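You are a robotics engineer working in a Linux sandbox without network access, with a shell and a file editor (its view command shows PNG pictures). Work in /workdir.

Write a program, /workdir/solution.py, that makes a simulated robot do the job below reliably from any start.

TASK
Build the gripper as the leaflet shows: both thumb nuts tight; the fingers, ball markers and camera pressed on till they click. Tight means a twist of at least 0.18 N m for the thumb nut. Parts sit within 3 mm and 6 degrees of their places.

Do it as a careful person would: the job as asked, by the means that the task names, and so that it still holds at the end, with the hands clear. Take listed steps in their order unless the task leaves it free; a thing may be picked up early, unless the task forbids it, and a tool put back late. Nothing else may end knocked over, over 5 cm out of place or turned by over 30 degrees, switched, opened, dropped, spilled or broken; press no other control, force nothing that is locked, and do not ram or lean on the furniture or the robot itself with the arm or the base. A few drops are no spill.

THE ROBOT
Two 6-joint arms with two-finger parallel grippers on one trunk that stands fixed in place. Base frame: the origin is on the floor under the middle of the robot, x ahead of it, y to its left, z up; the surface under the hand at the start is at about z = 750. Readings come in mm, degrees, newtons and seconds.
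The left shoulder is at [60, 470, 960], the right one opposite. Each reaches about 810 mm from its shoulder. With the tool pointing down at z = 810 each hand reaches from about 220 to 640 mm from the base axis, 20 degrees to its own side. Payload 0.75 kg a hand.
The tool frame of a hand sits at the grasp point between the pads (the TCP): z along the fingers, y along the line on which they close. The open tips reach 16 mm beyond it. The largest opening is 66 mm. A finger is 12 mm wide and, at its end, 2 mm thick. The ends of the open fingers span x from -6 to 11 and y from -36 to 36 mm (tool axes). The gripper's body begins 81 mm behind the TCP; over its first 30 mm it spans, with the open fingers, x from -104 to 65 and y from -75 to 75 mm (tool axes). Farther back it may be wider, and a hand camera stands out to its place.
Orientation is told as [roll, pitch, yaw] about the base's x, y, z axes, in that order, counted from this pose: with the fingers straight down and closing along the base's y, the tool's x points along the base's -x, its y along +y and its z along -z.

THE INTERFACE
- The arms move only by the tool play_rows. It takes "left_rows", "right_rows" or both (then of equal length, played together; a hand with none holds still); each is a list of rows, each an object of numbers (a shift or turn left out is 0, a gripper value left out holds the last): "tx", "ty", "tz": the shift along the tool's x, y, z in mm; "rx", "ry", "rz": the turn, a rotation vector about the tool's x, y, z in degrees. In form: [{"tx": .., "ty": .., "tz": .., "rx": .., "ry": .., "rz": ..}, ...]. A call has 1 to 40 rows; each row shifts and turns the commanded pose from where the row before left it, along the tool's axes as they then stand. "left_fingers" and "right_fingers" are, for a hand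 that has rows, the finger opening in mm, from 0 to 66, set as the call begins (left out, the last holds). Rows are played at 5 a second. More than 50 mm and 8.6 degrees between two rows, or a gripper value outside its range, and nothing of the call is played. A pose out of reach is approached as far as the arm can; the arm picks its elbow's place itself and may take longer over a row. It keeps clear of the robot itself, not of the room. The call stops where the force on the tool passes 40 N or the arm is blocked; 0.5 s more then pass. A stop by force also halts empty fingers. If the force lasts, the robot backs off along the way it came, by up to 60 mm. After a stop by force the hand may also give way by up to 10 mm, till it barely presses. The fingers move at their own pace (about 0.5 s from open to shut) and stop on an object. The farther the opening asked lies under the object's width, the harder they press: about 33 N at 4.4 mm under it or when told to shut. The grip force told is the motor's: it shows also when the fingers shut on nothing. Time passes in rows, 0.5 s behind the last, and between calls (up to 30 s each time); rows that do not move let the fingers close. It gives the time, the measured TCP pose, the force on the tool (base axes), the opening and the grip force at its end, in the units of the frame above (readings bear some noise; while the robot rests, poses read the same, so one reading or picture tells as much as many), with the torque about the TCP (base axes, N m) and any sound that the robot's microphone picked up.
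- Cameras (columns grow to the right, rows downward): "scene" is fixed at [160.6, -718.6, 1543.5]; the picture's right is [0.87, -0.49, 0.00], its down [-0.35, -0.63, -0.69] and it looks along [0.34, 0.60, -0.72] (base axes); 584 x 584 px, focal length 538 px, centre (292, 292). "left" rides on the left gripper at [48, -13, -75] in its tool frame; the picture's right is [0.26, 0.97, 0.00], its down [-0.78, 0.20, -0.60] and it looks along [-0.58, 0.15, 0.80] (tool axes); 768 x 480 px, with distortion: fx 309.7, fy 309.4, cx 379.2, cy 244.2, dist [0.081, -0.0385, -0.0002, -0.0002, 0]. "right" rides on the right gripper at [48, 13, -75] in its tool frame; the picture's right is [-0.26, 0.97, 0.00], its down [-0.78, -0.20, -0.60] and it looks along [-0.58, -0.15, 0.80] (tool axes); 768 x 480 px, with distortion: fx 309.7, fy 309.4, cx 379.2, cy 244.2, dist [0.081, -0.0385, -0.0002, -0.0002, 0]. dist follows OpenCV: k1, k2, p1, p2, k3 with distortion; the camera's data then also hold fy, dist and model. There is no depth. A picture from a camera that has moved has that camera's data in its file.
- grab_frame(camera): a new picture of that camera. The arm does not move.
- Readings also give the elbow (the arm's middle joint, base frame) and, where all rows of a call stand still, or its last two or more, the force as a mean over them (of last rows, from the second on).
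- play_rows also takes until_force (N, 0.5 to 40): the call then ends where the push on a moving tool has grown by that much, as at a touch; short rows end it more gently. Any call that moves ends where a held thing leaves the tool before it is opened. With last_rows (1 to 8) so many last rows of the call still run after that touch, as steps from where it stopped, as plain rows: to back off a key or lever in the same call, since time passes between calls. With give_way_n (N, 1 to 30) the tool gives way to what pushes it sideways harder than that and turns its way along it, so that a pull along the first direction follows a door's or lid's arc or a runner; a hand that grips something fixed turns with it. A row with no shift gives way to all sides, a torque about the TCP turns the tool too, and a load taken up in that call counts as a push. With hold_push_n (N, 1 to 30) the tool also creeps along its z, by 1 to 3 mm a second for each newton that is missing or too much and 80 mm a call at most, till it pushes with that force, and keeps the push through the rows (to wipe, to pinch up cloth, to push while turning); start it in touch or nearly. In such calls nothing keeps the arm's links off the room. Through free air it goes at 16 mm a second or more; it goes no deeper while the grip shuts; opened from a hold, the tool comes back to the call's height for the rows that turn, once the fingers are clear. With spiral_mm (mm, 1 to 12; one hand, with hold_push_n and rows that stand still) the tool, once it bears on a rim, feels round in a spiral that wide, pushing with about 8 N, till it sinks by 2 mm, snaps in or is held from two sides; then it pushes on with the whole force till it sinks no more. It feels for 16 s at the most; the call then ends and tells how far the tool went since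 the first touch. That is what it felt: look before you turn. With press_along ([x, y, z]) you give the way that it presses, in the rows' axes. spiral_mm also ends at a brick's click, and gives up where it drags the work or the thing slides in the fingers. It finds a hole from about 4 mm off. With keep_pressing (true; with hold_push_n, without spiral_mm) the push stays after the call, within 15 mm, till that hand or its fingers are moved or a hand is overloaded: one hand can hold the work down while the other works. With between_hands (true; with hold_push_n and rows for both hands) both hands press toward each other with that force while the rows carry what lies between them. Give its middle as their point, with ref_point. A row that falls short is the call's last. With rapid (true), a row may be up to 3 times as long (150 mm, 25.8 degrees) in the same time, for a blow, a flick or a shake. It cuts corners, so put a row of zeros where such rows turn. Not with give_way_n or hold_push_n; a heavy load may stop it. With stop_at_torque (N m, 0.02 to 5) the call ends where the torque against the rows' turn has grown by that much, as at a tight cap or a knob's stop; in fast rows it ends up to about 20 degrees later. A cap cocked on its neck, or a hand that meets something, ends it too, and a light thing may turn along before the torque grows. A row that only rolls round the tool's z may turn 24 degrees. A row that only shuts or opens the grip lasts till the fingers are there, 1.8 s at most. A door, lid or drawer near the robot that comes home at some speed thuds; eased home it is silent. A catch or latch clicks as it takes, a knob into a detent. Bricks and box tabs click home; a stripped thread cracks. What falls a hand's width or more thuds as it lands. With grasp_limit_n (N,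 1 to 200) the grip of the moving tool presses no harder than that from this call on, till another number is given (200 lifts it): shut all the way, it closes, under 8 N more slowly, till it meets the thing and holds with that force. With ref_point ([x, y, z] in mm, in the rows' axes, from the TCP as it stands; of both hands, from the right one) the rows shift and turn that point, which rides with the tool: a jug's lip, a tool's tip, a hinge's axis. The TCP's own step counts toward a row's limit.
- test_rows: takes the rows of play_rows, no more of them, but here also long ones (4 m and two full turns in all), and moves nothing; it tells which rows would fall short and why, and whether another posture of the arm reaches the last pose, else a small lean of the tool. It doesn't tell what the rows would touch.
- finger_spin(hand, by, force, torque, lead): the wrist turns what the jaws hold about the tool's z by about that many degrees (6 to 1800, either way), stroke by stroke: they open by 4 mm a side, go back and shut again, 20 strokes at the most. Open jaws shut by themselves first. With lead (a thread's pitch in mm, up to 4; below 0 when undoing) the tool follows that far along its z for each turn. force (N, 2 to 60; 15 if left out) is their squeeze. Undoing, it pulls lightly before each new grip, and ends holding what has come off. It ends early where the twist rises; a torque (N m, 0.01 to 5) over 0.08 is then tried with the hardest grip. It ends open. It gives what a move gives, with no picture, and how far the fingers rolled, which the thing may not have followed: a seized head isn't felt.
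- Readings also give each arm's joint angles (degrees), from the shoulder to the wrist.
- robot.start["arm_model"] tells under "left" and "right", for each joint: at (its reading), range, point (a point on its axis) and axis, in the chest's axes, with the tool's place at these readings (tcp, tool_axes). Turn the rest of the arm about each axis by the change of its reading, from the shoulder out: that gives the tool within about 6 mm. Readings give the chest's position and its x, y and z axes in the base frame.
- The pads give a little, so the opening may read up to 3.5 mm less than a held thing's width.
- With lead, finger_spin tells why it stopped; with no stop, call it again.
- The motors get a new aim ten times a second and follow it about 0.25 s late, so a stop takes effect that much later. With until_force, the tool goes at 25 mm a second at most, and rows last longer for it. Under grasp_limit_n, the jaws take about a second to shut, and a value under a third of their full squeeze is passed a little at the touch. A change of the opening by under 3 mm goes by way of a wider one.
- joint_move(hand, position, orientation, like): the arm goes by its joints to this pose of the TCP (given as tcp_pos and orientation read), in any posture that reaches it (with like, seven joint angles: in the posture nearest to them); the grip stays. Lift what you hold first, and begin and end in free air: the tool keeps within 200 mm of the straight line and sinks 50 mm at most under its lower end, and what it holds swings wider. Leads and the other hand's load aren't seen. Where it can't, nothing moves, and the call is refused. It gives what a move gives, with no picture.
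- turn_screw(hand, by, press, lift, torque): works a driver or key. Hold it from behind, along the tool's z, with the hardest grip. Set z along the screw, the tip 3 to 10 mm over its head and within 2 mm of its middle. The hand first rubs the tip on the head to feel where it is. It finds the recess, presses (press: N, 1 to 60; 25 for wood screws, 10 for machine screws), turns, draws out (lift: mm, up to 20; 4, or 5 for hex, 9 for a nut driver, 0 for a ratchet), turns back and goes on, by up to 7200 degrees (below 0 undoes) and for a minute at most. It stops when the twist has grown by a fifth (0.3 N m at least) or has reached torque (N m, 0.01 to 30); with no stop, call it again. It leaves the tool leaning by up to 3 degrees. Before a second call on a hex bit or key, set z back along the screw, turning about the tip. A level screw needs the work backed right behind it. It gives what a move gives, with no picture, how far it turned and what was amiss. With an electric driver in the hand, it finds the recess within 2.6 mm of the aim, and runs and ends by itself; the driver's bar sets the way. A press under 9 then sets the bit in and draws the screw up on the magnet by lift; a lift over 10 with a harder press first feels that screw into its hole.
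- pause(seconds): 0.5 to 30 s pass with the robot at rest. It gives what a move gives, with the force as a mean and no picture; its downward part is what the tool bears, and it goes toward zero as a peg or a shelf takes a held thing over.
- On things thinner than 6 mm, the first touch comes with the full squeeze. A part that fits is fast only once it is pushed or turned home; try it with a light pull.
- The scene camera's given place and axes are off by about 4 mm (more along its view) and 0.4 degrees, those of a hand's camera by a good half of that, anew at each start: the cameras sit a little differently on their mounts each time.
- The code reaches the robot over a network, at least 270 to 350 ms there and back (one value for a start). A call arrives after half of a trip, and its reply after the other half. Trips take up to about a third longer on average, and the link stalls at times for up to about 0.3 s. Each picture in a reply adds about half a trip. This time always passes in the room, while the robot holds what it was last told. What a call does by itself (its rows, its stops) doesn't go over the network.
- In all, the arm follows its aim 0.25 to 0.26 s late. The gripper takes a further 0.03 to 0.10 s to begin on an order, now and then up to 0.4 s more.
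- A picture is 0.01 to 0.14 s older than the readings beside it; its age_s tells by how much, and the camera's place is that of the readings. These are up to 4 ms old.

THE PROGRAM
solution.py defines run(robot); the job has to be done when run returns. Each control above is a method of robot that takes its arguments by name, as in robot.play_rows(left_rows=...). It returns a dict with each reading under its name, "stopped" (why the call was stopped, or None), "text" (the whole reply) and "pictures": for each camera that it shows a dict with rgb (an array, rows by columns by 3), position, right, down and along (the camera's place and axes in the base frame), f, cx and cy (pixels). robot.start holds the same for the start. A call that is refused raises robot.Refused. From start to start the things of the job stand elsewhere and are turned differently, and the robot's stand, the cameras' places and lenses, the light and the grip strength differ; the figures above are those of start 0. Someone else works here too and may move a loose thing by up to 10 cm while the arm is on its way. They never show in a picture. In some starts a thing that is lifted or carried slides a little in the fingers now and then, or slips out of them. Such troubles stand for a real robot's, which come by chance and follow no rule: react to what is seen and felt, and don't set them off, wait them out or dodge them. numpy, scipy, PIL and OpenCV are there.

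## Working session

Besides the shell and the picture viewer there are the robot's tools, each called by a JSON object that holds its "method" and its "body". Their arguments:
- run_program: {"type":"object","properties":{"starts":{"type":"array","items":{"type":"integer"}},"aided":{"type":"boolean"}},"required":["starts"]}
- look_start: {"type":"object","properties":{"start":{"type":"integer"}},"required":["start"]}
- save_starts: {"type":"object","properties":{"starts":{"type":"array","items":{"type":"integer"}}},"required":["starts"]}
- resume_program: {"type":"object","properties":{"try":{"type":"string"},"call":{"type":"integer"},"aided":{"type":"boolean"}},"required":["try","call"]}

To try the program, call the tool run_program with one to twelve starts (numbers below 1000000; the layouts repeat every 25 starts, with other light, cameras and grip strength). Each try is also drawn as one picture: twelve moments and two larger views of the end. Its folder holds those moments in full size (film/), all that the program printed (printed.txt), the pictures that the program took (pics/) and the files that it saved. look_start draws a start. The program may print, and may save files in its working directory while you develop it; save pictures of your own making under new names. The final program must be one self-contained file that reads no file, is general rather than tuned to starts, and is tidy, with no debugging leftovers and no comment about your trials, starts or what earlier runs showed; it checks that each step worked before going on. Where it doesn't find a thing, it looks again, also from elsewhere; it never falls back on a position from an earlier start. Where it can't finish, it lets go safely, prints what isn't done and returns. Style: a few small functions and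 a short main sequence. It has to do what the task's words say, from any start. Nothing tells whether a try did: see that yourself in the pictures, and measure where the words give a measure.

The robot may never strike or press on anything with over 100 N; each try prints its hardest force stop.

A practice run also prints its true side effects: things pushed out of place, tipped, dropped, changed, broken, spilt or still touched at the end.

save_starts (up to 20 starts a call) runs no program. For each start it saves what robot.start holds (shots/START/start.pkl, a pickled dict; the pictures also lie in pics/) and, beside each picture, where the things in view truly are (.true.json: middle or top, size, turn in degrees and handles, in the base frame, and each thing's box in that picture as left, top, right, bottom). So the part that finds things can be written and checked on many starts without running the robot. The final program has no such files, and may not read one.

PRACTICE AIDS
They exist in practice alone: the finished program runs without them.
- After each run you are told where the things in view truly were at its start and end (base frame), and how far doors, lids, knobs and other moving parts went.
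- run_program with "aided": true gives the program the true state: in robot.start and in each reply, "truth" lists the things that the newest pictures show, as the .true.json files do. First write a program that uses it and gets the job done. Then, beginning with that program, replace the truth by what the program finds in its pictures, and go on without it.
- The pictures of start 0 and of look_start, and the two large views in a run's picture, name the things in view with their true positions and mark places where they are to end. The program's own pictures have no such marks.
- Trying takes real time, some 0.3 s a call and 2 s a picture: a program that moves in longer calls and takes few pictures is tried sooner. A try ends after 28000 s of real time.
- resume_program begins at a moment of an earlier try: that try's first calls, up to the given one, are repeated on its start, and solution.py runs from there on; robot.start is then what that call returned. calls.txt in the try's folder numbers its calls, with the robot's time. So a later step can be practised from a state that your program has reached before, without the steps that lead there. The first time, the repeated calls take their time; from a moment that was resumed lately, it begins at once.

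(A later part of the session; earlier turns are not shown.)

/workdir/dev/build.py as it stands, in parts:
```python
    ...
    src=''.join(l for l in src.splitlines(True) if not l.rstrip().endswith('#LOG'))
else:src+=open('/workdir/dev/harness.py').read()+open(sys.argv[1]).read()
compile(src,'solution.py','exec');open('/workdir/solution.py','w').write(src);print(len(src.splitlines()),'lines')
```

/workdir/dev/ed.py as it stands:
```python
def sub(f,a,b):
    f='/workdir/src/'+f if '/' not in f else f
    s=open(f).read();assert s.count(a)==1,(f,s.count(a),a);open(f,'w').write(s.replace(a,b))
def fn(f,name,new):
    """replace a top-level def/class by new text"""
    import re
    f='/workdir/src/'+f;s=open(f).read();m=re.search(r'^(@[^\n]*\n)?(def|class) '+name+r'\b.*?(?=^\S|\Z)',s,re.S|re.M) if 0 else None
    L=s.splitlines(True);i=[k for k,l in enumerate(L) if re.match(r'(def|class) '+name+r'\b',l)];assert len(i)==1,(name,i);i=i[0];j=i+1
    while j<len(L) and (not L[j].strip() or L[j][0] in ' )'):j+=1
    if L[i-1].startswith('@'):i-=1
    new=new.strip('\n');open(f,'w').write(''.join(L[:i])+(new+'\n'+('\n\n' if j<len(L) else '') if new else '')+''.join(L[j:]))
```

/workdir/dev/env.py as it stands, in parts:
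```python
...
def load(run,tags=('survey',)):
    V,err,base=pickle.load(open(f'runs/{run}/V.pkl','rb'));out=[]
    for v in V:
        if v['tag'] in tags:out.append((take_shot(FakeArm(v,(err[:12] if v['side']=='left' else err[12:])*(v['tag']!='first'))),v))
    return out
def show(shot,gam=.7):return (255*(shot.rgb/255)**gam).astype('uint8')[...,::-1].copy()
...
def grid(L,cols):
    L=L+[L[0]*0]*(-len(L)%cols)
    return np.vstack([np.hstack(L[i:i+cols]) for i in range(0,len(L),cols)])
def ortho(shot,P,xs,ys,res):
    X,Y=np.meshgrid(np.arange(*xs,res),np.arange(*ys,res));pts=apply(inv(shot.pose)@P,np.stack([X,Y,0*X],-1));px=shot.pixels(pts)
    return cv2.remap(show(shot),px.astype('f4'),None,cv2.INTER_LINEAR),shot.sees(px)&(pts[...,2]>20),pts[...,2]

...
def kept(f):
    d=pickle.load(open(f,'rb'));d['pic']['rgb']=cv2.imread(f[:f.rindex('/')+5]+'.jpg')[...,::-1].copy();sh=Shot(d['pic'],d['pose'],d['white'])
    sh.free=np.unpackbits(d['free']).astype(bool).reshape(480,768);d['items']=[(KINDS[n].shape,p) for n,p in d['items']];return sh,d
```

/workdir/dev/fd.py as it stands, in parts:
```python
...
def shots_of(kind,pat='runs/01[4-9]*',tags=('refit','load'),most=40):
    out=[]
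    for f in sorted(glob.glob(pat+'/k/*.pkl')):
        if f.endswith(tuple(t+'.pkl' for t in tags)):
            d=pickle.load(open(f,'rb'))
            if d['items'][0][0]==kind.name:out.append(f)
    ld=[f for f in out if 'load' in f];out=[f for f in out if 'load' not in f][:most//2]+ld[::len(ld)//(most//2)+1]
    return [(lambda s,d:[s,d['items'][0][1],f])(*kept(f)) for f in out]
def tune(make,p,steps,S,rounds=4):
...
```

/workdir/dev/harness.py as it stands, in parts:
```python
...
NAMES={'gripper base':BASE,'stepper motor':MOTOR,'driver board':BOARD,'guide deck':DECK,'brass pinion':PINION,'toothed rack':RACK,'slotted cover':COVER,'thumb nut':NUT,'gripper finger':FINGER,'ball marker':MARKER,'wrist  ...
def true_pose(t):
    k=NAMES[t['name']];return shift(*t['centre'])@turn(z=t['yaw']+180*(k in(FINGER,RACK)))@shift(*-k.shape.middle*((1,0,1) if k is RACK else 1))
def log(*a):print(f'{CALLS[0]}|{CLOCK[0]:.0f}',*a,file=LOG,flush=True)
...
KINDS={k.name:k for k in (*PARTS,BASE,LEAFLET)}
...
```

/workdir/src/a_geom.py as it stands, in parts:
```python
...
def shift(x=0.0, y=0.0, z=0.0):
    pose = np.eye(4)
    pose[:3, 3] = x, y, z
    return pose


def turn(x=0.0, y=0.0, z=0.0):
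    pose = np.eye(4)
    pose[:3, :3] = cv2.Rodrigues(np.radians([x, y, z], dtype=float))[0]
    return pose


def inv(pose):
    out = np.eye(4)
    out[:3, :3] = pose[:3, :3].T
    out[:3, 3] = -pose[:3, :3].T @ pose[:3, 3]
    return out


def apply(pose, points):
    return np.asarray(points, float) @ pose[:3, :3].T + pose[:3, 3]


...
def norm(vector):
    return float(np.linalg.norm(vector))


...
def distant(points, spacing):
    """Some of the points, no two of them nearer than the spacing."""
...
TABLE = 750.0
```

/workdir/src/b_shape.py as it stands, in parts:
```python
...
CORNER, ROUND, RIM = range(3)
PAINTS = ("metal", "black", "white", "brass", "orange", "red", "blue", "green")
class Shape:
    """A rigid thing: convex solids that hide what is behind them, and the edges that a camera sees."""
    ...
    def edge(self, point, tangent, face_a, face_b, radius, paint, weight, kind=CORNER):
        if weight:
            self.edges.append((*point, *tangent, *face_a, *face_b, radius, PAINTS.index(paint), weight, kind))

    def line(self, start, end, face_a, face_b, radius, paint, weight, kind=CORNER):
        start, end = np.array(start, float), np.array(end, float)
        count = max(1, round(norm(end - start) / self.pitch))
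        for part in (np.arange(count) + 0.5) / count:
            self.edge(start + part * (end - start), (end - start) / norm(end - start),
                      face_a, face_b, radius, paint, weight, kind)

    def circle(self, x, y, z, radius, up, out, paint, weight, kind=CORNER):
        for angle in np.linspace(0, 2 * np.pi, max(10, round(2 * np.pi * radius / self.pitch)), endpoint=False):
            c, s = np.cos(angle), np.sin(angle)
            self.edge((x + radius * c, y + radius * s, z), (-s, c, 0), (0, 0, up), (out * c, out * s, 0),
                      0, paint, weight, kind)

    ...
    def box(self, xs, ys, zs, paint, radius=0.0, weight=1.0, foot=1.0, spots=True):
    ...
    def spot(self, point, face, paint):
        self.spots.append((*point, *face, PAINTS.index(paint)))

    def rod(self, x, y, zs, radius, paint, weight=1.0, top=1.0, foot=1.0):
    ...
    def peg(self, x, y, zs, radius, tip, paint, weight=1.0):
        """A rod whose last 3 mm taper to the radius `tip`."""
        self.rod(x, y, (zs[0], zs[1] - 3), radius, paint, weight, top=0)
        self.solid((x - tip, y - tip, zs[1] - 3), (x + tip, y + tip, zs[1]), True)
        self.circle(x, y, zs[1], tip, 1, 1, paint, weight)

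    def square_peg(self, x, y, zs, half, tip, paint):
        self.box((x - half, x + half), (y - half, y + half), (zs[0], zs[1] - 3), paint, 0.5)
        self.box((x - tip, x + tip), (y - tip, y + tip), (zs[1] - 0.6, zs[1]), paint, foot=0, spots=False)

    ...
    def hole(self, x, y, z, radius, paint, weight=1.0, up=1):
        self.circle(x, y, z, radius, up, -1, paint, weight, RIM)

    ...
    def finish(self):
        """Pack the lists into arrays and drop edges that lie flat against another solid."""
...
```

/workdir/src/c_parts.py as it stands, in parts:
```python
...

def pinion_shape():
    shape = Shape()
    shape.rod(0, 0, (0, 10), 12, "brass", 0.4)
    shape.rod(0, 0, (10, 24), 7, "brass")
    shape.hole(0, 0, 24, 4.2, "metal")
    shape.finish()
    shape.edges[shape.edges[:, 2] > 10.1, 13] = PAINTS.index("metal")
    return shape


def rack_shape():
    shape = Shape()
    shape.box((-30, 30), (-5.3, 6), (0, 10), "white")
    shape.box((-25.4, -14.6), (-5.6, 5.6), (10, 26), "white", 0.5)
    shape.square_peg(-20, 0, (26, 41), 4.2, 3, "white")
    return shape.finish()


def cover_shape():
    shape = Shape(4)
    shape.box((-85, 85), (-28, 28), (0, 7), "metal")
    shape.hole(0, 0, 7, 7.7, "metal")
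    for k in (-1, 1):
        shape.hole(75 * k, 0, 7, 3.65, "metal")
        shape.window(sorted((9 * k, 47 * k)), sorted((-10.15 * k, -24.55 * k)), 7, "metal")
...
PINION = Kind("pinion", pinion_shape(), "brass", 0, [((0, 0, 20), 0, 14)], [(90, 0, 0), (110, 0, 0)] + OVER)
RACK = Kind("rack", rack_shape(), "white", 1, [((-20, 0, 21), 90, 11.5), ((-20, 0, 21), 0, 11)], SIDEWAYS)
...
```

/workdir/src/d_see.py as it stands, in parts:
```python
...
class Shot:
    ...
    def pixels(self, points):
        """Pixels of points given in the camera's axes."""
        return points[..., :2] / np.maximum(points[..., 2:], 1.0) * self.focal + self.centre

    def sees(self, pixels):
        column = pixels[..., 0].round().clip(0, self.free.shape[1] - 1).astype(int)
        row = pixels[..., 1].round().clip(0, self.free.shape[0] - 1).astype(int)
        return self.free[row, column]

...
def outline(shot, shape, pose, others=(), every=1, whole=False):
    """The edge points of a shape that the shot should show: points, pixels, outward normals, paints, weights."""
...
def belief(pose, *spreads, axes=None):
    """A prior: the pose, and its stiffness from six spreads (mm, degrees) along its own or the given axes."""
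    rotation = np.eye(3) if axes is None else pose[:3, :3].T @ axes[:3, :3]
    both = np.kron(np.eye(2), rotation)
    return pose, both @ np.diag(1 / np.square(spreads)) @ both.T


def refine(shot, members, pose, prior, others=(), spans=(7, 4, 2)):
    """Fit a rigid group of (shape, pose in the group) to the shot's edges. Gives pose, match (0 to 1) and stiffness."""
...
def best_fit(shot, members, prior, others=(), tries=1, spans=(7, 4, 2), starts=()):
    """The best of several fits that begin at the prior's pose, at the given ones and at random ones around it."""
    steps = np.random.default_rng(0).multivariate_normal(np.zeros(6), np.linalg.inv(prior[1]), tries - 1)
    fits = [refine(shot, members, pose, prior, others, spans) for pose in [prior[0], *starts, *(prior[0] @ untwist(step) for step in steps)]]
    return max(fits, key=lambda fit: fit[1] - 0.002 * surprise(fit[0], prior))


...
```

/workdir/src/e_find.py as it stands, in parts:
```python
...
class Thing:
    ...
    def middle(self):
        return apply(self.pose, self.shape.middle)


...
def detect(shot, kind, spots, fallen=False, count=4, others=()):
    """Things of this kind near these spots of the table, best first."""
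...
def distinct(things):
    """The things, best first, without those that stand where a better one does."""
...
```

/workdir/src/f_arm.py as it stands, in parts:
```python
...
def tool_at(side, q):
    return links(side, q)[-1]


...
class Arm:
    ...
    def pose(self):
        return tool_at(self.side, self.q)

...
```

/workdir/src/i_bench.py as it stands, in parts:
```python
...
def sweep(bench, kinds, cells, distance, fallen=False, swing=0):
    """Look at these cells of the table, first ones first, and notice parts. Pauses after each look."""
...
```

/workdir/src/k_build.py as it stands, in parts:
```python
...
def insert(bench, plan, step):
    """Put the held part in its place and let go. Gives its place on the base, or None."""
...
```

```bash
cd /workdir; cat > dev/c2.py <<'E'
exec(open('/workdir/dev/env.py').read())
for d in ('runs/016_start0','runs/016_start17'):
    side,q0,R,I=pickle.load(open(d+'/R.pkl','rb'));s=R[0][3];print(s)
    for j,(c,r) in enumerate(I):
        if j%2==0:print(round(-1+.1*j,1),(r-q0)*s)
    for r in R[:27]:print(r[0],r[2]-r[1],(tool_at(side,r[2])-tool_at(side,r[1]))[:3,3].round(1))
E
python dev/c2.py
```

```text
[ 1.  1.  1.  1. -1.  1.]
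-1.0 [-1.27 -0.04 -3.57 -1.38 -2.36 -1.57]
-0.8 [-1.1  -0.   -2.85 -1.17 -1.6  -0.99]
-0.6 [-0.98 -0.05 -2.71 -0.72 -1.74 -0.97]
-0.4 [-0.64 -0.01 -2.28 -0.69 -1.18 -0.63]
-0.2 [-0.34  0.23 -2.15 -0.73 -1.35 -0.42]
0.0 [-0.3   0.38 -2.13 -0.32 -1.27 -0.39]
0.2 [-0.07  0.46 -2.16 -0.28 -0.9  -0.27]
0.4 [ 0.13  0.98 -2.02 -0.04 -1.13  0.44]
0.6 [ 0.19  1.06 -2.04  0.44 -0.74  0.47]
0.8 [ 0.52  1.13 -1.32  0.4  -0.04  0.7 ]
1.0 [ 0.75  1.32 -1.29  0.41 -0.04  0.83]
1.2 [ 0.86  1.66 -0.7   0.87  0.46  0.9 ]
1.4 [ 1.13  1.82 -0.76  0.89  0.12  1.07]
1.6 [ 1.32  1.89 -0.58  1.24  0.64  1.13]
1.8 [ 1.42  2.31 -0.43  1.55  0.67  1.59]
d2a [ 0.07  0.26 -0.08 -0.09 -0.23  0.17] [ 0.1 -1.  -2.1]
d2b [ 0.04  0.34 -0.08 -0.07  0.37  0.04] [-0.6  1.  -2.8]
d4a [-0.    0.11 -0.04 -0.18  0.07  0.01] [ 0.5  0.4 -0.8]
d2c [ 0.21  0.31  0.27 -0.08 -0.18  0.12] [-1.8 -0.2 -4.4]
old [ 0.13 -0.06  0.15 -0.36 -0.26  0.15] [ 0.2 -0.3 -0.2]
r1 [-0.05  0.38  0.09  0.02  0.21 -0.05] [-0.2  1.3 -4. ]
r2 [-0.18  0.04 -0.21  0.31 -0.02 -0.19] [ 0.9 -0.5  0.7]
r3 [-0.14 -0.13  0.21  0.22 -0.09 -0.05] [0.3 0.6 0.1]
step [-0.03  0.08 -0.55 -0.14  0.29  0.08] [ 1.1 -0.6  2.1]
d2a [ 0.02  0.49 -0.14 -0.17  0.01 -0.07] [ 0.5  0.  -3.9]
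d2b [ 0.02  0.37 -0.59 -0.18  0.13  0.03] [ 1.1 -1.2 -0.4]
d4a [-0.    0.63 -0.12 -0.07  0.12  0.  ] [ 0.1  0.4 -5.3]
d2c [-0.01  0.21 -0.63 -0.17  0.78  0.3 ] [0.4 0.7 1.3]
old [ 0.02  0.07 -0.14 -0.1  -0.19  0.33] [ 0.6 -1.   0.1]
r1 [-0.03  0.23 -0.23 -0.04  0.09 -0.03] [ 0.6 -0.2 -1. ]
r2 [ 0.06  0.22 -0.15 -0.08  0.34  0.37] [-0.6  0.5 -1.3]
r3 [-0.13  0.03 -0.28  0.13  0.21 -0.13] [ 0.8 -0.   1.2]
step [ 0.2   0.14 -0.64 -0.05  0.37  0.1 ] [-1.1 -1.7  2. ]
d2a [-0.06  0.2  -0.21 -0.06  0.26 -0.05] [ 0.6  0.5 -0.8]
d2b [-0.05  0.56 -0.36 -0.01 -0.03 -0.04] [ 1.  -0.9 -3.4]
d4a [-0.01  0.68 -0.97 -0.05  0.76  0.  ] [ 0.5 -0.5 -1.4]
d2c [ 0.01  0.5  -0.43 -0.28  0.41 -0.07] [ 0.8  0.4 -2.5]
old [ 0.11  0.33 -0.23  0.08  0.11  0.11] [-1.  -0.9 -1.9]
r1 [-0.03  0.31 -0.76 -0.2   0.29 -0.11] [ 1.6 -1.1  1. ]
r2 [ 0.09  0.31 -0.68 -0.11  0.27  0.11] [ 0.2 -1.6  0.6]
r3 [ 0.04  0.42 -0.7  -0.15  0.27  0.05] [ 0.8 -1.3 -0.3]
step [-0.03  0.03 -0.04  0.16 -0.19  0.07] [ 0.1 -0.9 -0.1]
[ 1.  1.  1.  1. -1.  1.]
-1.0 [-1.53 -1.19 -0.8  -0.95 -0.79 -1.41]
-0.8 [-1.31 -1.1  -0.44 -0.74 -0.42 -1.2 ]
-0.6 [-1.13 -1.22  0.23 -0.64  0.14 -1.04]
-0.4 [-0.95 -1.21  0.81 -0.31  0.48 -1.01]
-0.2 [-0.71 -1.16  1.16  0.04  0.51 -0.71]
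0.0 [-0.52 -1.19  1.37  0.02  0.78 -0.63]
0.2 [-0.2  -1.1   1.48  0.05  0.79 -0.2 ]
0.4 [-0.01 -1.02  1.68  0.43  1.22 -0.08]
0.6 [ 0.21 -0.93  1.93  0.43  1.57  0.13]
0.8 [ 0.22 -0.41  1.86  0.76  1.15  0.09]
1.0 [ 0.59 -0.39  2.35  0.83  1.88  0.34]
1.2 [ 0.77 -0.06  2.33  1.18  1.95  0.96]
1.4 [1.   0.21 2.35 1.22 2.05 1.08]
1.6 [1.1  0.88 2.49 1.58 1.9  1.21]
1.8 [1.37 0.86 2.82 1.56 2.41 1.47]
d2a [-0.02 -0.44  0.42 -0.03 -0.17 -0.02] [-0.9 -0.4  1.8]
d2b [ 0.01  0.13 -0.23  0.06 -0.21 -0.  ] [1.6 0.5 0. ]
d4a [-0.04  0.12  0.17 -0.01 -0.38 -0.03] [ 0.6 -0.3 -1.9]
d2c [ 0.02 -0.33  0.32 -0.11 -0.08  0.04] [-0.9 -0.3  1.3]
old [ 0.01 -0.28  0.86  0.1  -0.6   0.09] [-1.5  0.2 -2. ]
r1 [-0.19 -0.12  0.97  0.16 -0.46  0.08] [-2.3 -1.5 -3.9]
r2 [ 0.   -0.47  1.16  0.03 -0.49  0.3 ] [-3.  -0.3 -1.8]
r3 [ 0.22 -0.13  0.56  0.07 -0.64  0.31] [-0.4  2.2 -1.7]
step [ 0.48 -0.65  1.18 -0.11 -0.62  0.5 ] [-3.1  3.5 -0.3]
d2a [ 0.12 -0.32  0.04  0.03 -0.23  0.12] [0.6 1.3 2.7]
d2b [-0.01  0.15  0.33 -0.07 -0.27 -0.1 ] [-0.5 -0.4 -3.1]
d4a [-0.07  0.09  0.24 -0.16  0.    0.05] [-0.9 -1.3 -2. ]
d2c [-0.14 -0.36  0.2  -0.01  0.06 -0.14] [-0.7 -1.4  2.2]
old [-0.09 -0.11  0.42  0.09 -0.43  0.2 ] [-0.2 -0.5 -1.2]
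r1 [-0.19  0.05  0.18  0.14  0.05  0.29] [-0.8 -1.3 -1.4]
r2 [-0.21 -0.49  1.21  0.01 -0.63 -0.01] [-2.5 -2.2 -1.9]
r3 [-0.11 -0.45  1.08  0.21 -0.55  0.25] [-2.4 -0.6 -1.5]
step [ 0.53 -0.73  1.17 -0.22 -0.51  0.87] [-3.4  3.6  0.5]
d2a [ 0.1  -0.49  0.51 -0.06 -0.43  0.31] [-0.5  0.6  1.7]
d2b [-0.03 -0.19  0.27 -0.08  0.12 -0.01] [-1.4 -0.7  0.3]
d4a [-0.12 -0.45  0.98 -0.02 -0.63 -0.01] [-1.6 -1.4 -1. ]
d2c [ 0.02 -0.16  0.28 -0.13 -0.31  0.24] [-0.  -0.3 -0. ]
old [-0.14 -0.28  0.64 -0.02 -0.47  0.17] [-0.8 -1.4 -0.8]
r1 [-0.17 -0.2   0.77  0.02 -0.39  0.13] [-1.7 -1.7 -2.2]
r2 [-0.33 -0.63  1.39  0.06 -0.98 -0.13] [-1.9 -3.  -1.5]
r3 [-0.12  0.05 -0.03  0.01  0.07 -0.02] [-0.  -1.1 -0.3]
step [-0.13  0.22 -0.76  0.28  0.39 -0.06] [1.8 0.  1.9]
```

```bash
cd /workdir; cat > dev/k3.py <<'E'
# k3.py RUN:call ... : raw zoom and overlay side by side
exec(open('/workdir/dev/env.py').read())
L=[];N=int(os.environ.get('N',380))
for a in sys.argv[1:]:
    r,c,*t=a.split(':');fs=sorted(glob.glob(glob.glob(f'runs/{r}*')[0]+f'/k/{int(c):04d}_*{"".join(t)}.pkl'));sh,d=kept(fs[0]);it=d['items']
    px=outline(sh,*it[-1])[1];c=(px.min(0)+px.max(0))/2;h=np.ptp(px,axis=0).max()/2+18;k=N/(2*h);M=np.array([[k,0,N/2-k*c[0]],[0,k,N/2-k*c[1]]])
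    im=cv2.warpAffine(show(sh,.7),M,(N,N),flags=cv2.INTER_CUBIC)
    for j,(s,p) in enumerate(it):
        for u in outline(sh,s,p,[(a,b) for a,b in it if b is not p])[1]@M[:,:2].T+M[:,2]:cv2.circle(im,tuple(np.round(u*16).astype(int)),16,(0,255,0) if j<len(it)-1 else (0,0,255),-1,cv2.LINE_AA,4)
    L.append(im)
cv2.imwrite('tmp/a.png',grid(L,min(1520//N,len(L))))
E
N=500 python dev/k3.py 014_start12:349 014_start12:379 014_start12:363:load 014_start12:298 014_start12:331:load 014_start12:374:seat
```

```text
(no output)
```

View /workdir/tmp/a.png

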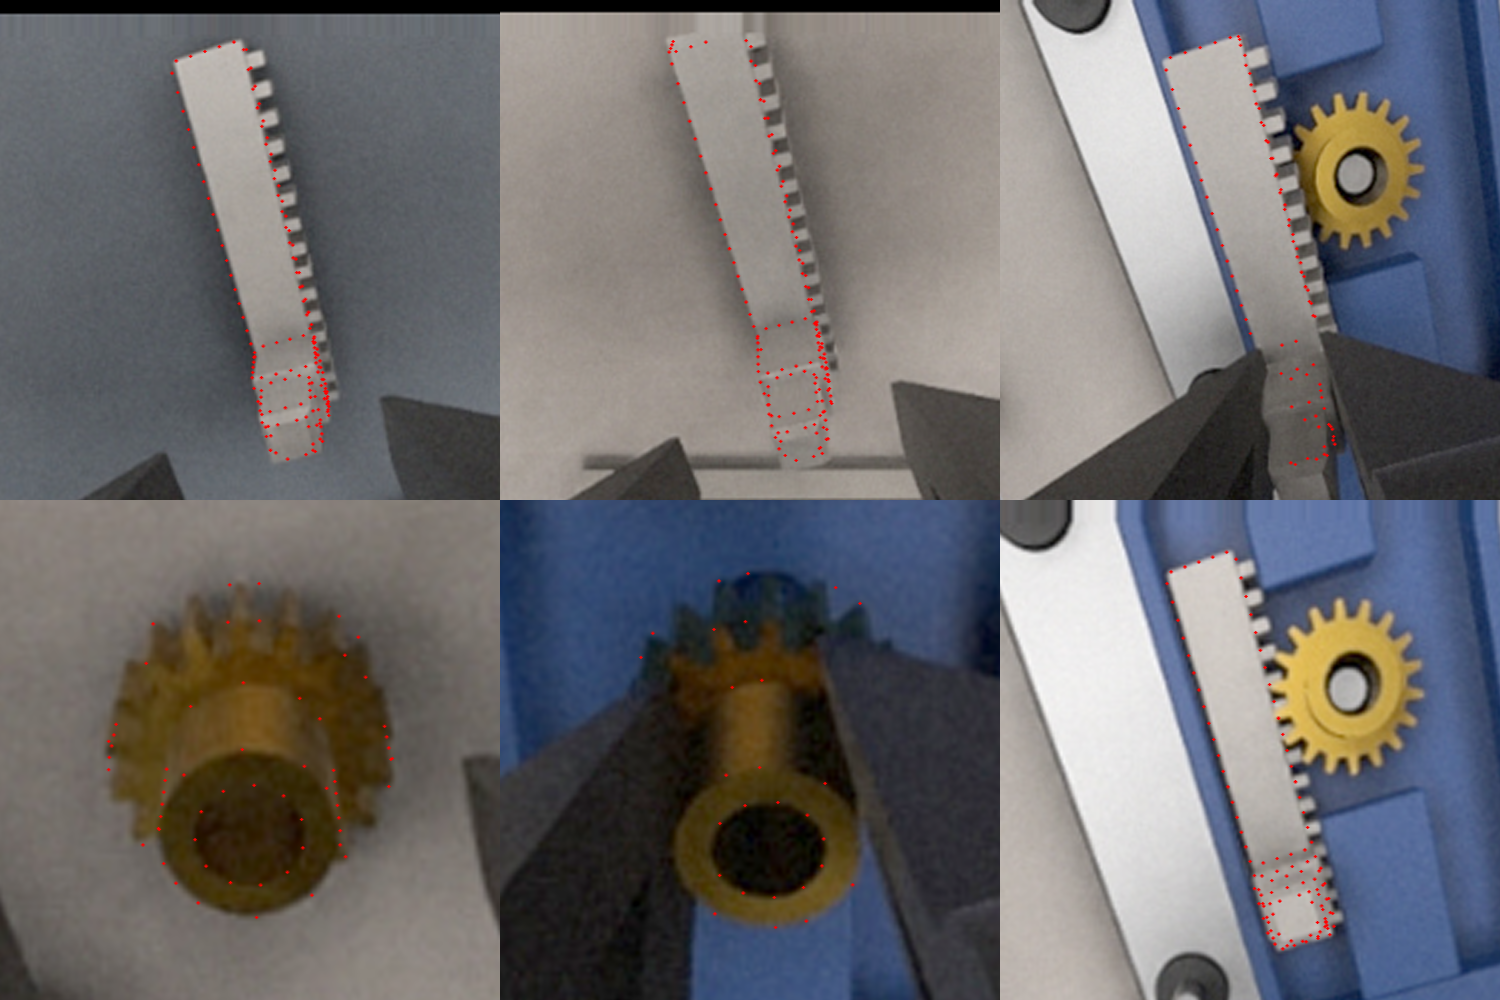

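```bash
cd /workdir; python - <<'E'
import sys;sys.path.insert(0,'dev')
from ed import *
fn('c_parts.py','motor_shape','''
def motor_shape():
    shape = Shape(2)
    shape.box((-14.1, 14.1), (-14.1, 14.1), (0, 31.6), "metal", 1.5, spots=False)
    shape.rod(0, 0, (31.6, 32.6), 8, "metal", 0.6)
    shape.peg(0, 0, (32.6, 52.6), 4.16, 3, "metal")
    for side in (turn(z=angle) for angle in (0, 90, 180, 270)):
        for z, up in ((7.6, -1), (25, 1)):
            shape.line(*apply(side, [(14.1, -12, z), (14.1, 12, z)]), side[:3, 0], (0, 0, up), 0, "black", 1, RIM)
        for y, z in itertools.product((-8, 0, 8), (12, 20)):
            shape.spot(apply(side, (14.1, y, z)), side[:3, 0], "black")
    return shape.finish()
''')
E
cat > dev/f2.py <<'E'
exec(open('/workdir/dev/fd.py').read())
def make(x0,p,w,tip,root,back,zt,half,h1,h2,ph,pt,n=15):
    shape = Shape()
    shape.box((-30, 30), (root, back), (0, 10), "white")
    shape.edges=[e for e in shape.edges if not(e[1]<root+.1 and abs(e[3])>.9)]
    shape.box((-20-half, -20+half), (-half, half), (10, h1), "white", 0.5)
    shape.square_peg(-20, 0, (h1, h2), ph, pt, "white")
    for x in x0+p*np.arange(n):
        shape.line((x-w,tip,zt),(x+w,tip,zt),(0,0,1),(0,-1,0),0,"white",.7)
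        shape.line((x+w,root,10),(x+p-w,root,10),(0,0,1),(0,-1,0),0,"white",.7,RIM)
        for k in(-1,1):shape.line((x+k*w,tip,zt),(x+k*w,root,zt),(0,0,1),(k,0,0),0,"white",.7,RIM)
    return shape.finish()
S=[s for s in shots_of(RACK,most=24) if int(os.path.basename(s[2])[:4])<380]
S+=[(lambda s,d:[s,d['items'][0][1],''])(*kept(glob.glob('runs/014_start12/k/0374*seat.pkl')[0]))];print(len(S))
P=dict(x0=-28,p=4,w=1,tip=-8,root=-5.5,back=6,zt=10,half=5.5,h1=26,h2=41,ph=4.2,pt=3)
for pp in (3.8,4,4.19,4.3,4.5):
  print(pp,[round(np.mean([refine(s[0],[(make(**{**P,'p':pp,'x0':xe-14*pp}),np.eye(4))],s[1],belief(s[1],.3,1,1,1,1,1),spans=(3,2))[1] for s in S]),2) for xe in (26,27,28,29)])
E
python dev/f2.py
```

```text
9
3.8 [np.float64(0.6), np.float64(0.6), np.float64(0.61), np.float64(0.58)]
4 [np.float64(0.64), np.float64(0.6), np.float64(0.64), np.float64(0.62)]
4.19 [np.float64(0.62), np.float64(0.62), np.float64(0.57), np.float64(0.59)]
4.3 [np.float64(0.58), np.float64(0.61), np.float64(0.58), np.float64(0.58)]
4.5 [np.float64(0.57), np.float64(0.59), np.float64(0.58), np.float64(0.58)]
```

```bash
cd /workdir; cat > dev/f3.py <<'E'
exec(open('/workdir/dev/fd.py').read())
L=[]
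for f in ('0349*refit','0363*load','0374*seat'):
    sh,d=kept(glob.glob(f'runs/014_start12/k/{f}.pkl')[0]);P=d['items'][0][1]
    im=ortho(sh,P@shift(z=10),(-35,35),(-12,9),.05)[0]
    for x in range(-30,31,4):cv2.line(im,((x+35)*20,0),((x+35)*20,50),(0,0,255),1);cv2.putText(im,str(x),((x+35)*20,20),0,.5,(0,255,0))
    for y in (-8,-6,6):cv2.line(im,(0,(y+12)*20),(1400,(y+12)*20),(0,255,0),1)
    L.append(im)
cv2.imwrite('tmp/a.png',cv2.resize(np.vstack(L),None,fx=.75,fy=.75,interpolation=cv2.INTER_AREA))
E
python dev/f3.py
```

```text
(no output)
```

View /workdir/tmp/a.png

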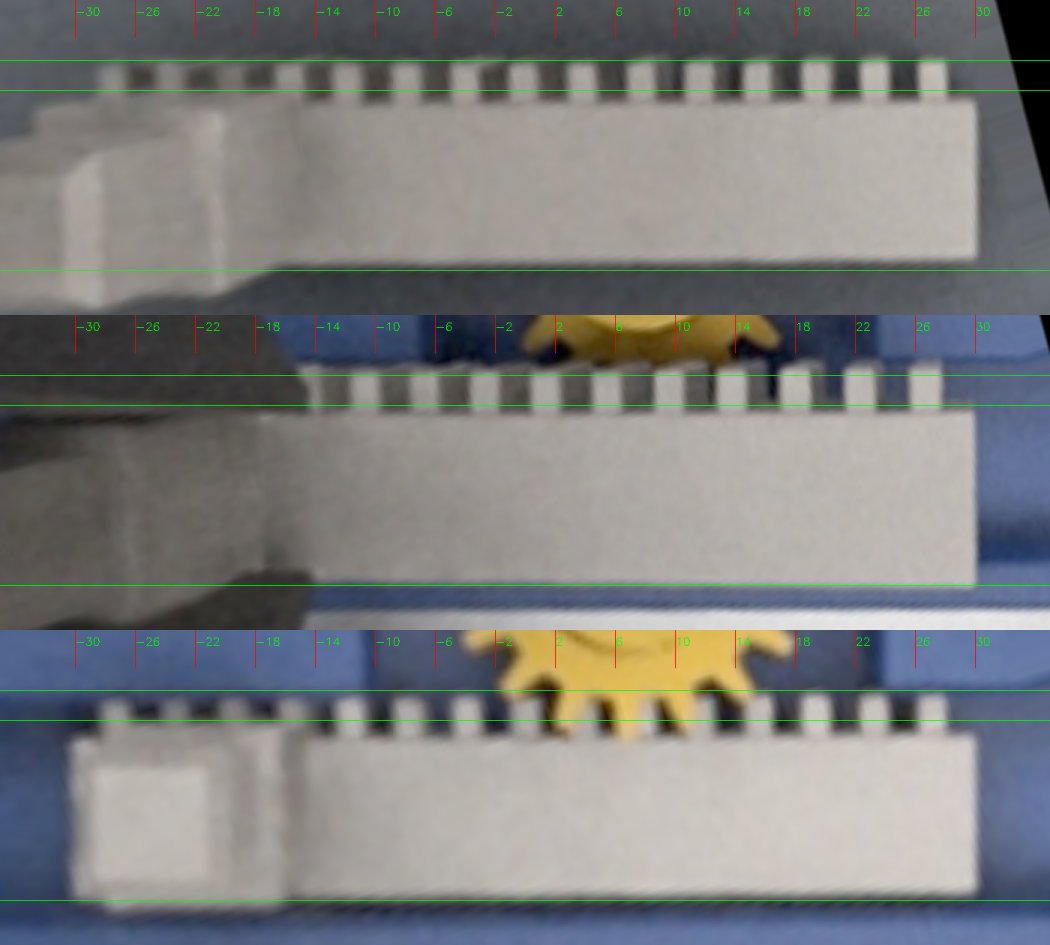

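```bash
cd /workdir; python - <<'E'
s=open('dev/f2.py').read();s=s[:s.index('P=dict')]+'''P=dict(x0=-27.3,p=3.9,w=1,tip=-8.3,root=-5.5,back=5.5,zt=9.5,half=5.5,h1=26,h2=41,ph=4.2,pt=3)
for s in S:s[1]=best_fit(s[0],[(make(**P),np.eye(4))],belief(s[1],1,1,2,2,1,1),tries=8,spans=(4,2))[0]
tune(make,P,dict(x0=.2,w=.1,tip=.3,root=.2,back=.2,zt=.5,half=.3,h1=.7,h2=.7,ph=.3,pt=.3),S,3)
''';open('dev/f2.py','w').write(s)
E
python dev/f2.py
cat > dev/f4.py <<'E'
exec(open('/workdir/dev/fd.py').read())
def make(R,root,hub,top,hole,h):
    shape = Shape(1.5)
    shape.rod(0, 0, (0, h), R, "brass", 0.15)
    shape.rod(0, 0, (h, top), hub, "brass",foot=.3)
    shape.hole(0, 0, top, hole, "metal")
    shape.finish()
    shape.edges[shape.edges[:, 2] > h+.1, 13] = PAINTS.index("metal")
    return shape
S=shots_of(PINION,most=24);print(len(S))
tune(make,dict(R=12,root=10,hub=7,top=24,hole=4.2,h=10),dict(R=.3,hub=.2,top=.7,hole=.2,h=.5),S,3)
E
cp tmp/a.png tmp/b.png; python dev/f4.py; python -c "
import cv2,numpy as np
a,b=cv2.imread('tmp/a.png'),cv2.imread('tmp/b.png');cv2.imwrite('tmp/a.png',cv2.resize(np.vstack([b,a]),None,fx=.8,fy=.8))"
```

```text
9
0.695 {'x0': -27.1, 'p': 3.9, 'w': 1, 'tip': -8.0, 'root': -5.5, 'back': 5.7, 'zt': 11.0, 'half': 5.5, 'h1': 26.7, 'h2': 43.1, 'ph': 3.9, 'pt': 3}
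0.701 {'x0': -27.2, 'p': 3.9, 'w': 1, 'tip': -8.0, 'root': -5.4, 'back': 5.7, 'zt': 11.0, 'half': 5.65, 'h1': 25.65, 'h2': 43.1, 'ph': 3.9, 'pt': 3}
0.703 {'x0': -27.2, 'p': 3.9, 'w': 1, 'tip': -8.0, 'root': -5.47, 'back': 5.7, 'zt': 10.83, 'half': 5.65, 'h1': 25.42, 'h2': 43.1, 'ph': 3.9, 'pt': 3.1}
12
0.696 {'R': 12, 'root': 10, 'hub': 7, 'top': 24, 'hole': 4.2, 'h': 11.0}
0.695 {'R': 12, 'root': 10, 'hub': 6.9, 'top': 23.65, 'hole': 4.2, 'h': 11.0}
0.696 {'R': 11.9, 'root': 10, 'hub': 6.9, 'top': 23.65, 'hole': 4.2, 'h': 11.0}
```

View /workdir/tmp/a.png

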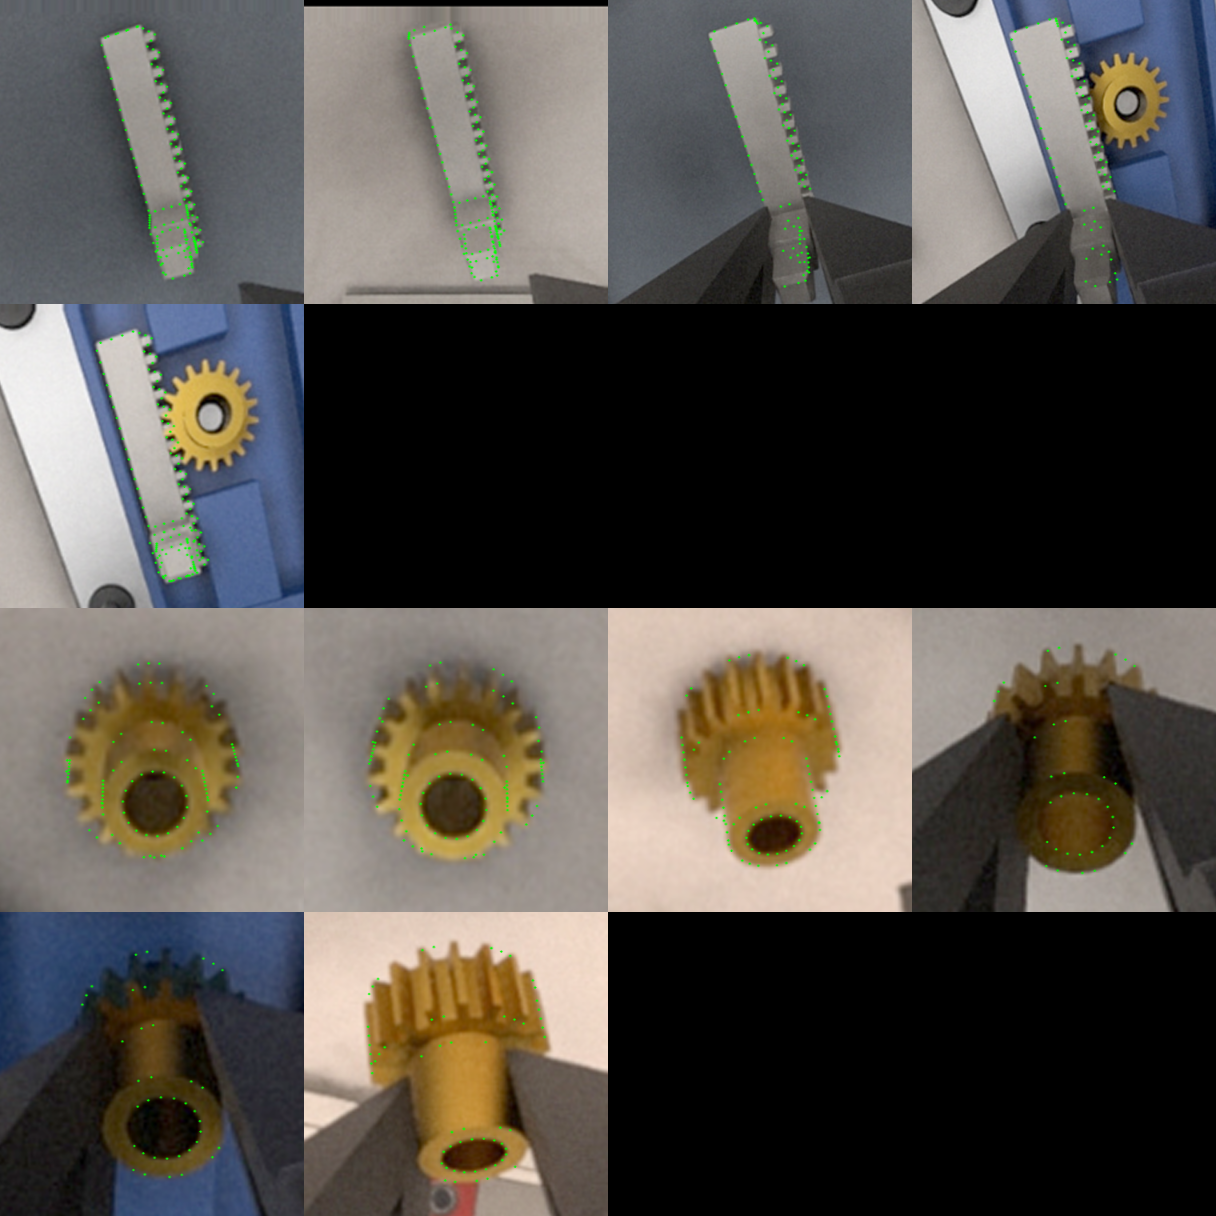

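```bash
cd /workdir; python - <<'E'
import sys;sys.path.insert(0,'dev')
from ed import *
fn('c_parts.py','pinion_shape','''
def pinion_shape():
    shape = Shape(1.5)
    shape.rod(0, 0, (0, 10.5), 11.9, "brass", 0.2)
    shape.rod(0, 0, (10.5, 23.8), 6.9, "brass", foot=0.3)
    shape.hole(0, 0, 23.8, 4.2, "metal")
    shape.finish()
    shape.edges[shape.edges[:, 2] > 10.6, 13] = PAINTS.index("metal")
    return shape
''')
fn('c_parts.py','rack_shape','''
def rack_shape():
    shape = Shape()
    shape.box((-30, 30), (-5.5, 5.6), (0, 10), "white")
    shape.edges = [edge for edge in shape.edges if edge[1] > -5 or abs(edge[3]) < 0.5]
    shape.box((-25.6, -14.4), (-5.6, 5.6), (10, 25.8), "white", 0.5)
    shape.square_peg(-20, 0, (25.8, 41.3), 4, 3, "white")
    for x in np.arange(-27.2, 28, 3.9):
        shape.line((x - 1, -8.1, 10), (x + 1, -8.1, 10), (0, 0, 1), (0, -1, 0), 0, "white", 0.7)
        shape.line((x + 1, -5.5, 10), (x + 2.9, -5.5, 10), (0, 0, 1), (0, -1, 0), 0, "white", 0.7, RIM)
        for k in (-1, 1):
            shape.line((x + k, -8.1, 10), (x + k, -5.5, 10), (0, 0, 1), (k, 0, 0), 0, "white", 0.7, RIM)
    return shape.finish()
''')
for f in ('dev/env.py','dev/harness.py'):
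    sub('/workdir/'+f,"@shift(*-k.shape.middle*((1,0,1) if k is RACK else 1))","@shift(*-k.shape.middle+(0,1.35*(k is RACK),0))")
E
cat > dev/t3.py <<'E'
exec(open('/workdir/dev/env.py').read())
kinds=[KINDS[k] for k in sys.argv[2].split(',')]
for run in sorted(glob.glob('runs/'+sys.argv[1])):
    fs=sorted(glob.glob(run+'/k/*sweep.pkl'));T=[];F={k:[] for k in kinds}
    if not fs:continue
    t0=time.time()
    for f in fs:
        sh,d=kept(f);T+=d['truth'] or []
        cells=[np.array([x,y,TABLE]) for y in range(-675,676,45) for x in range(235,830,45)]
        cells=[c for c in cells if norm(c-sh.pose[:3,3])<400 and sh.sees(sh.pixels(apply(inv(sh.pose),c)))]
        for k in kinds:F[k]+=[t for t in detect(sh,k,cells if k.spacing<60 else distant(cells,60),False,5) if t.score>.35]
    for k in kinds:
        tt=[np.array(t['centre']) for t in T if NAMES.get(t['name']) is k];D=distinct(F[k])
        print(run[5:],k.name,'true',[round(t.score,2) for t in D if any(norm((t.middle-c)[:2])<25 for c in tt)],'false',[(round(t.score,2),*t.middle[:2].astype(int).tolist()) for t in D if not any(norm((t.middle-c)[:2])<25 for c in tt)][:4],round(time.time()-t0),flush=True)
E
(python dev/t3.py '012*' 'rack,motor,pinion' > tmp/a.txt &  python dev/t3.py '014*' 'rack,motor,pinion' > tmp/b.txt; wait); cat tmp/a.txt tmp/b.txt | sed 's/np.float64//g'
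```

```text
012_start0 rack true [(0.79), (0.73), (0.57)] false [((0.58), 757, -176), ((0.54), 673, -276), ((0.52), 664, -243), ((0.52), 541, -134)] 36
012_start0 motor true [(0.78)] false [((0.49), 429, 21), ((0.47), 785, 245), ((0.46), 789, 578), ((0.44), 708, 248)] 36
012_start0 pinion true [(0.75)] false [((0.39), 500, -434), ((0.38), 405, -507)] 36
012_start21 rack true [(0.77), (0.56)] false [((0.51), 652, -195), ((0.5), 768, 145), ((0.5), 689, -185), ((0.49), 766, 160)] 32
012_start21 motor true [(0.81)] false [((0.55), 522, -126), ((0.52), 703, 296), ((0.51), 872, -716), ((0.47), 789, 629)] 32
012_start21 pinion true [(0.81)] false [((0.43), 719, -267), ((0.43), 681, -321)] 32
012_start7 rack true [(0.65), (0.52)] false [((0.46), 677, 229), ((0.46), 708, 278), ((0.46), 554, -167), ((0.45), 632, 291)] 26
012_start7 motor true [(0.75)] false [((0.5), 497, 180), ((0.47), 456, 430), ((0.47), 674, -655), ((0.46), 713, 403)] 26
012_start7 pinion true [(0.69)] false [((0.44), 543, -44), ((0.44), 384, 64), ((0.41), 403, 56)] 26
014_start0 rack true [(0.78), (0.73), (0.56)] false [((0.58), 755, -191), ((0.54), 656, -274), ((0.54), 726, 107), ((0.5), 832, 552)] 35
014_start0 motor true [(0.79)] false [((0.47), 426, 24), ((0.47), 788, 579), ((0.46), 787, 244), ((0.44), 683, -650)] 36
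014_start0 pinion true [(0.76)] false [((0.39), 501, -435), ((0.39), 405, -507)] 36
014_start12 rack true [(0.8), (0.64)] false [((0.48), 719, 182), ((0.48), 780, -208), ((0.48), 775, 173), ((0.47), 767, 147)] 40
014_start12 motor true [(0.8)] false [((0.55), 859, 659), ((0.49), 823, 656), ((0.49), 725, 292), ((0.48), 689, -583)] 40
014_start12 pinion true [(0.78)] false [((0.36), 458, -461), ((0.35), 570, -347)] 40
014_start7 rack true [(0.69), (0.68)] false [((0.54), 733, 260), ((0.47), 661, 268), ((0.47), 712, 291), ((0.46), 646, 287)] 27
014_start7 motor true [(0.63)] false [((0.6), 499, 180), ((0.45), 749, 398), ((0.45), 676, -656), ((0.44), 456, 429)] 27
014_start7 pinion true [(0.75)] false [((0.44), 391, 52), ((0.43), 543, -44), ((0.39), 544, -65)] 27
```

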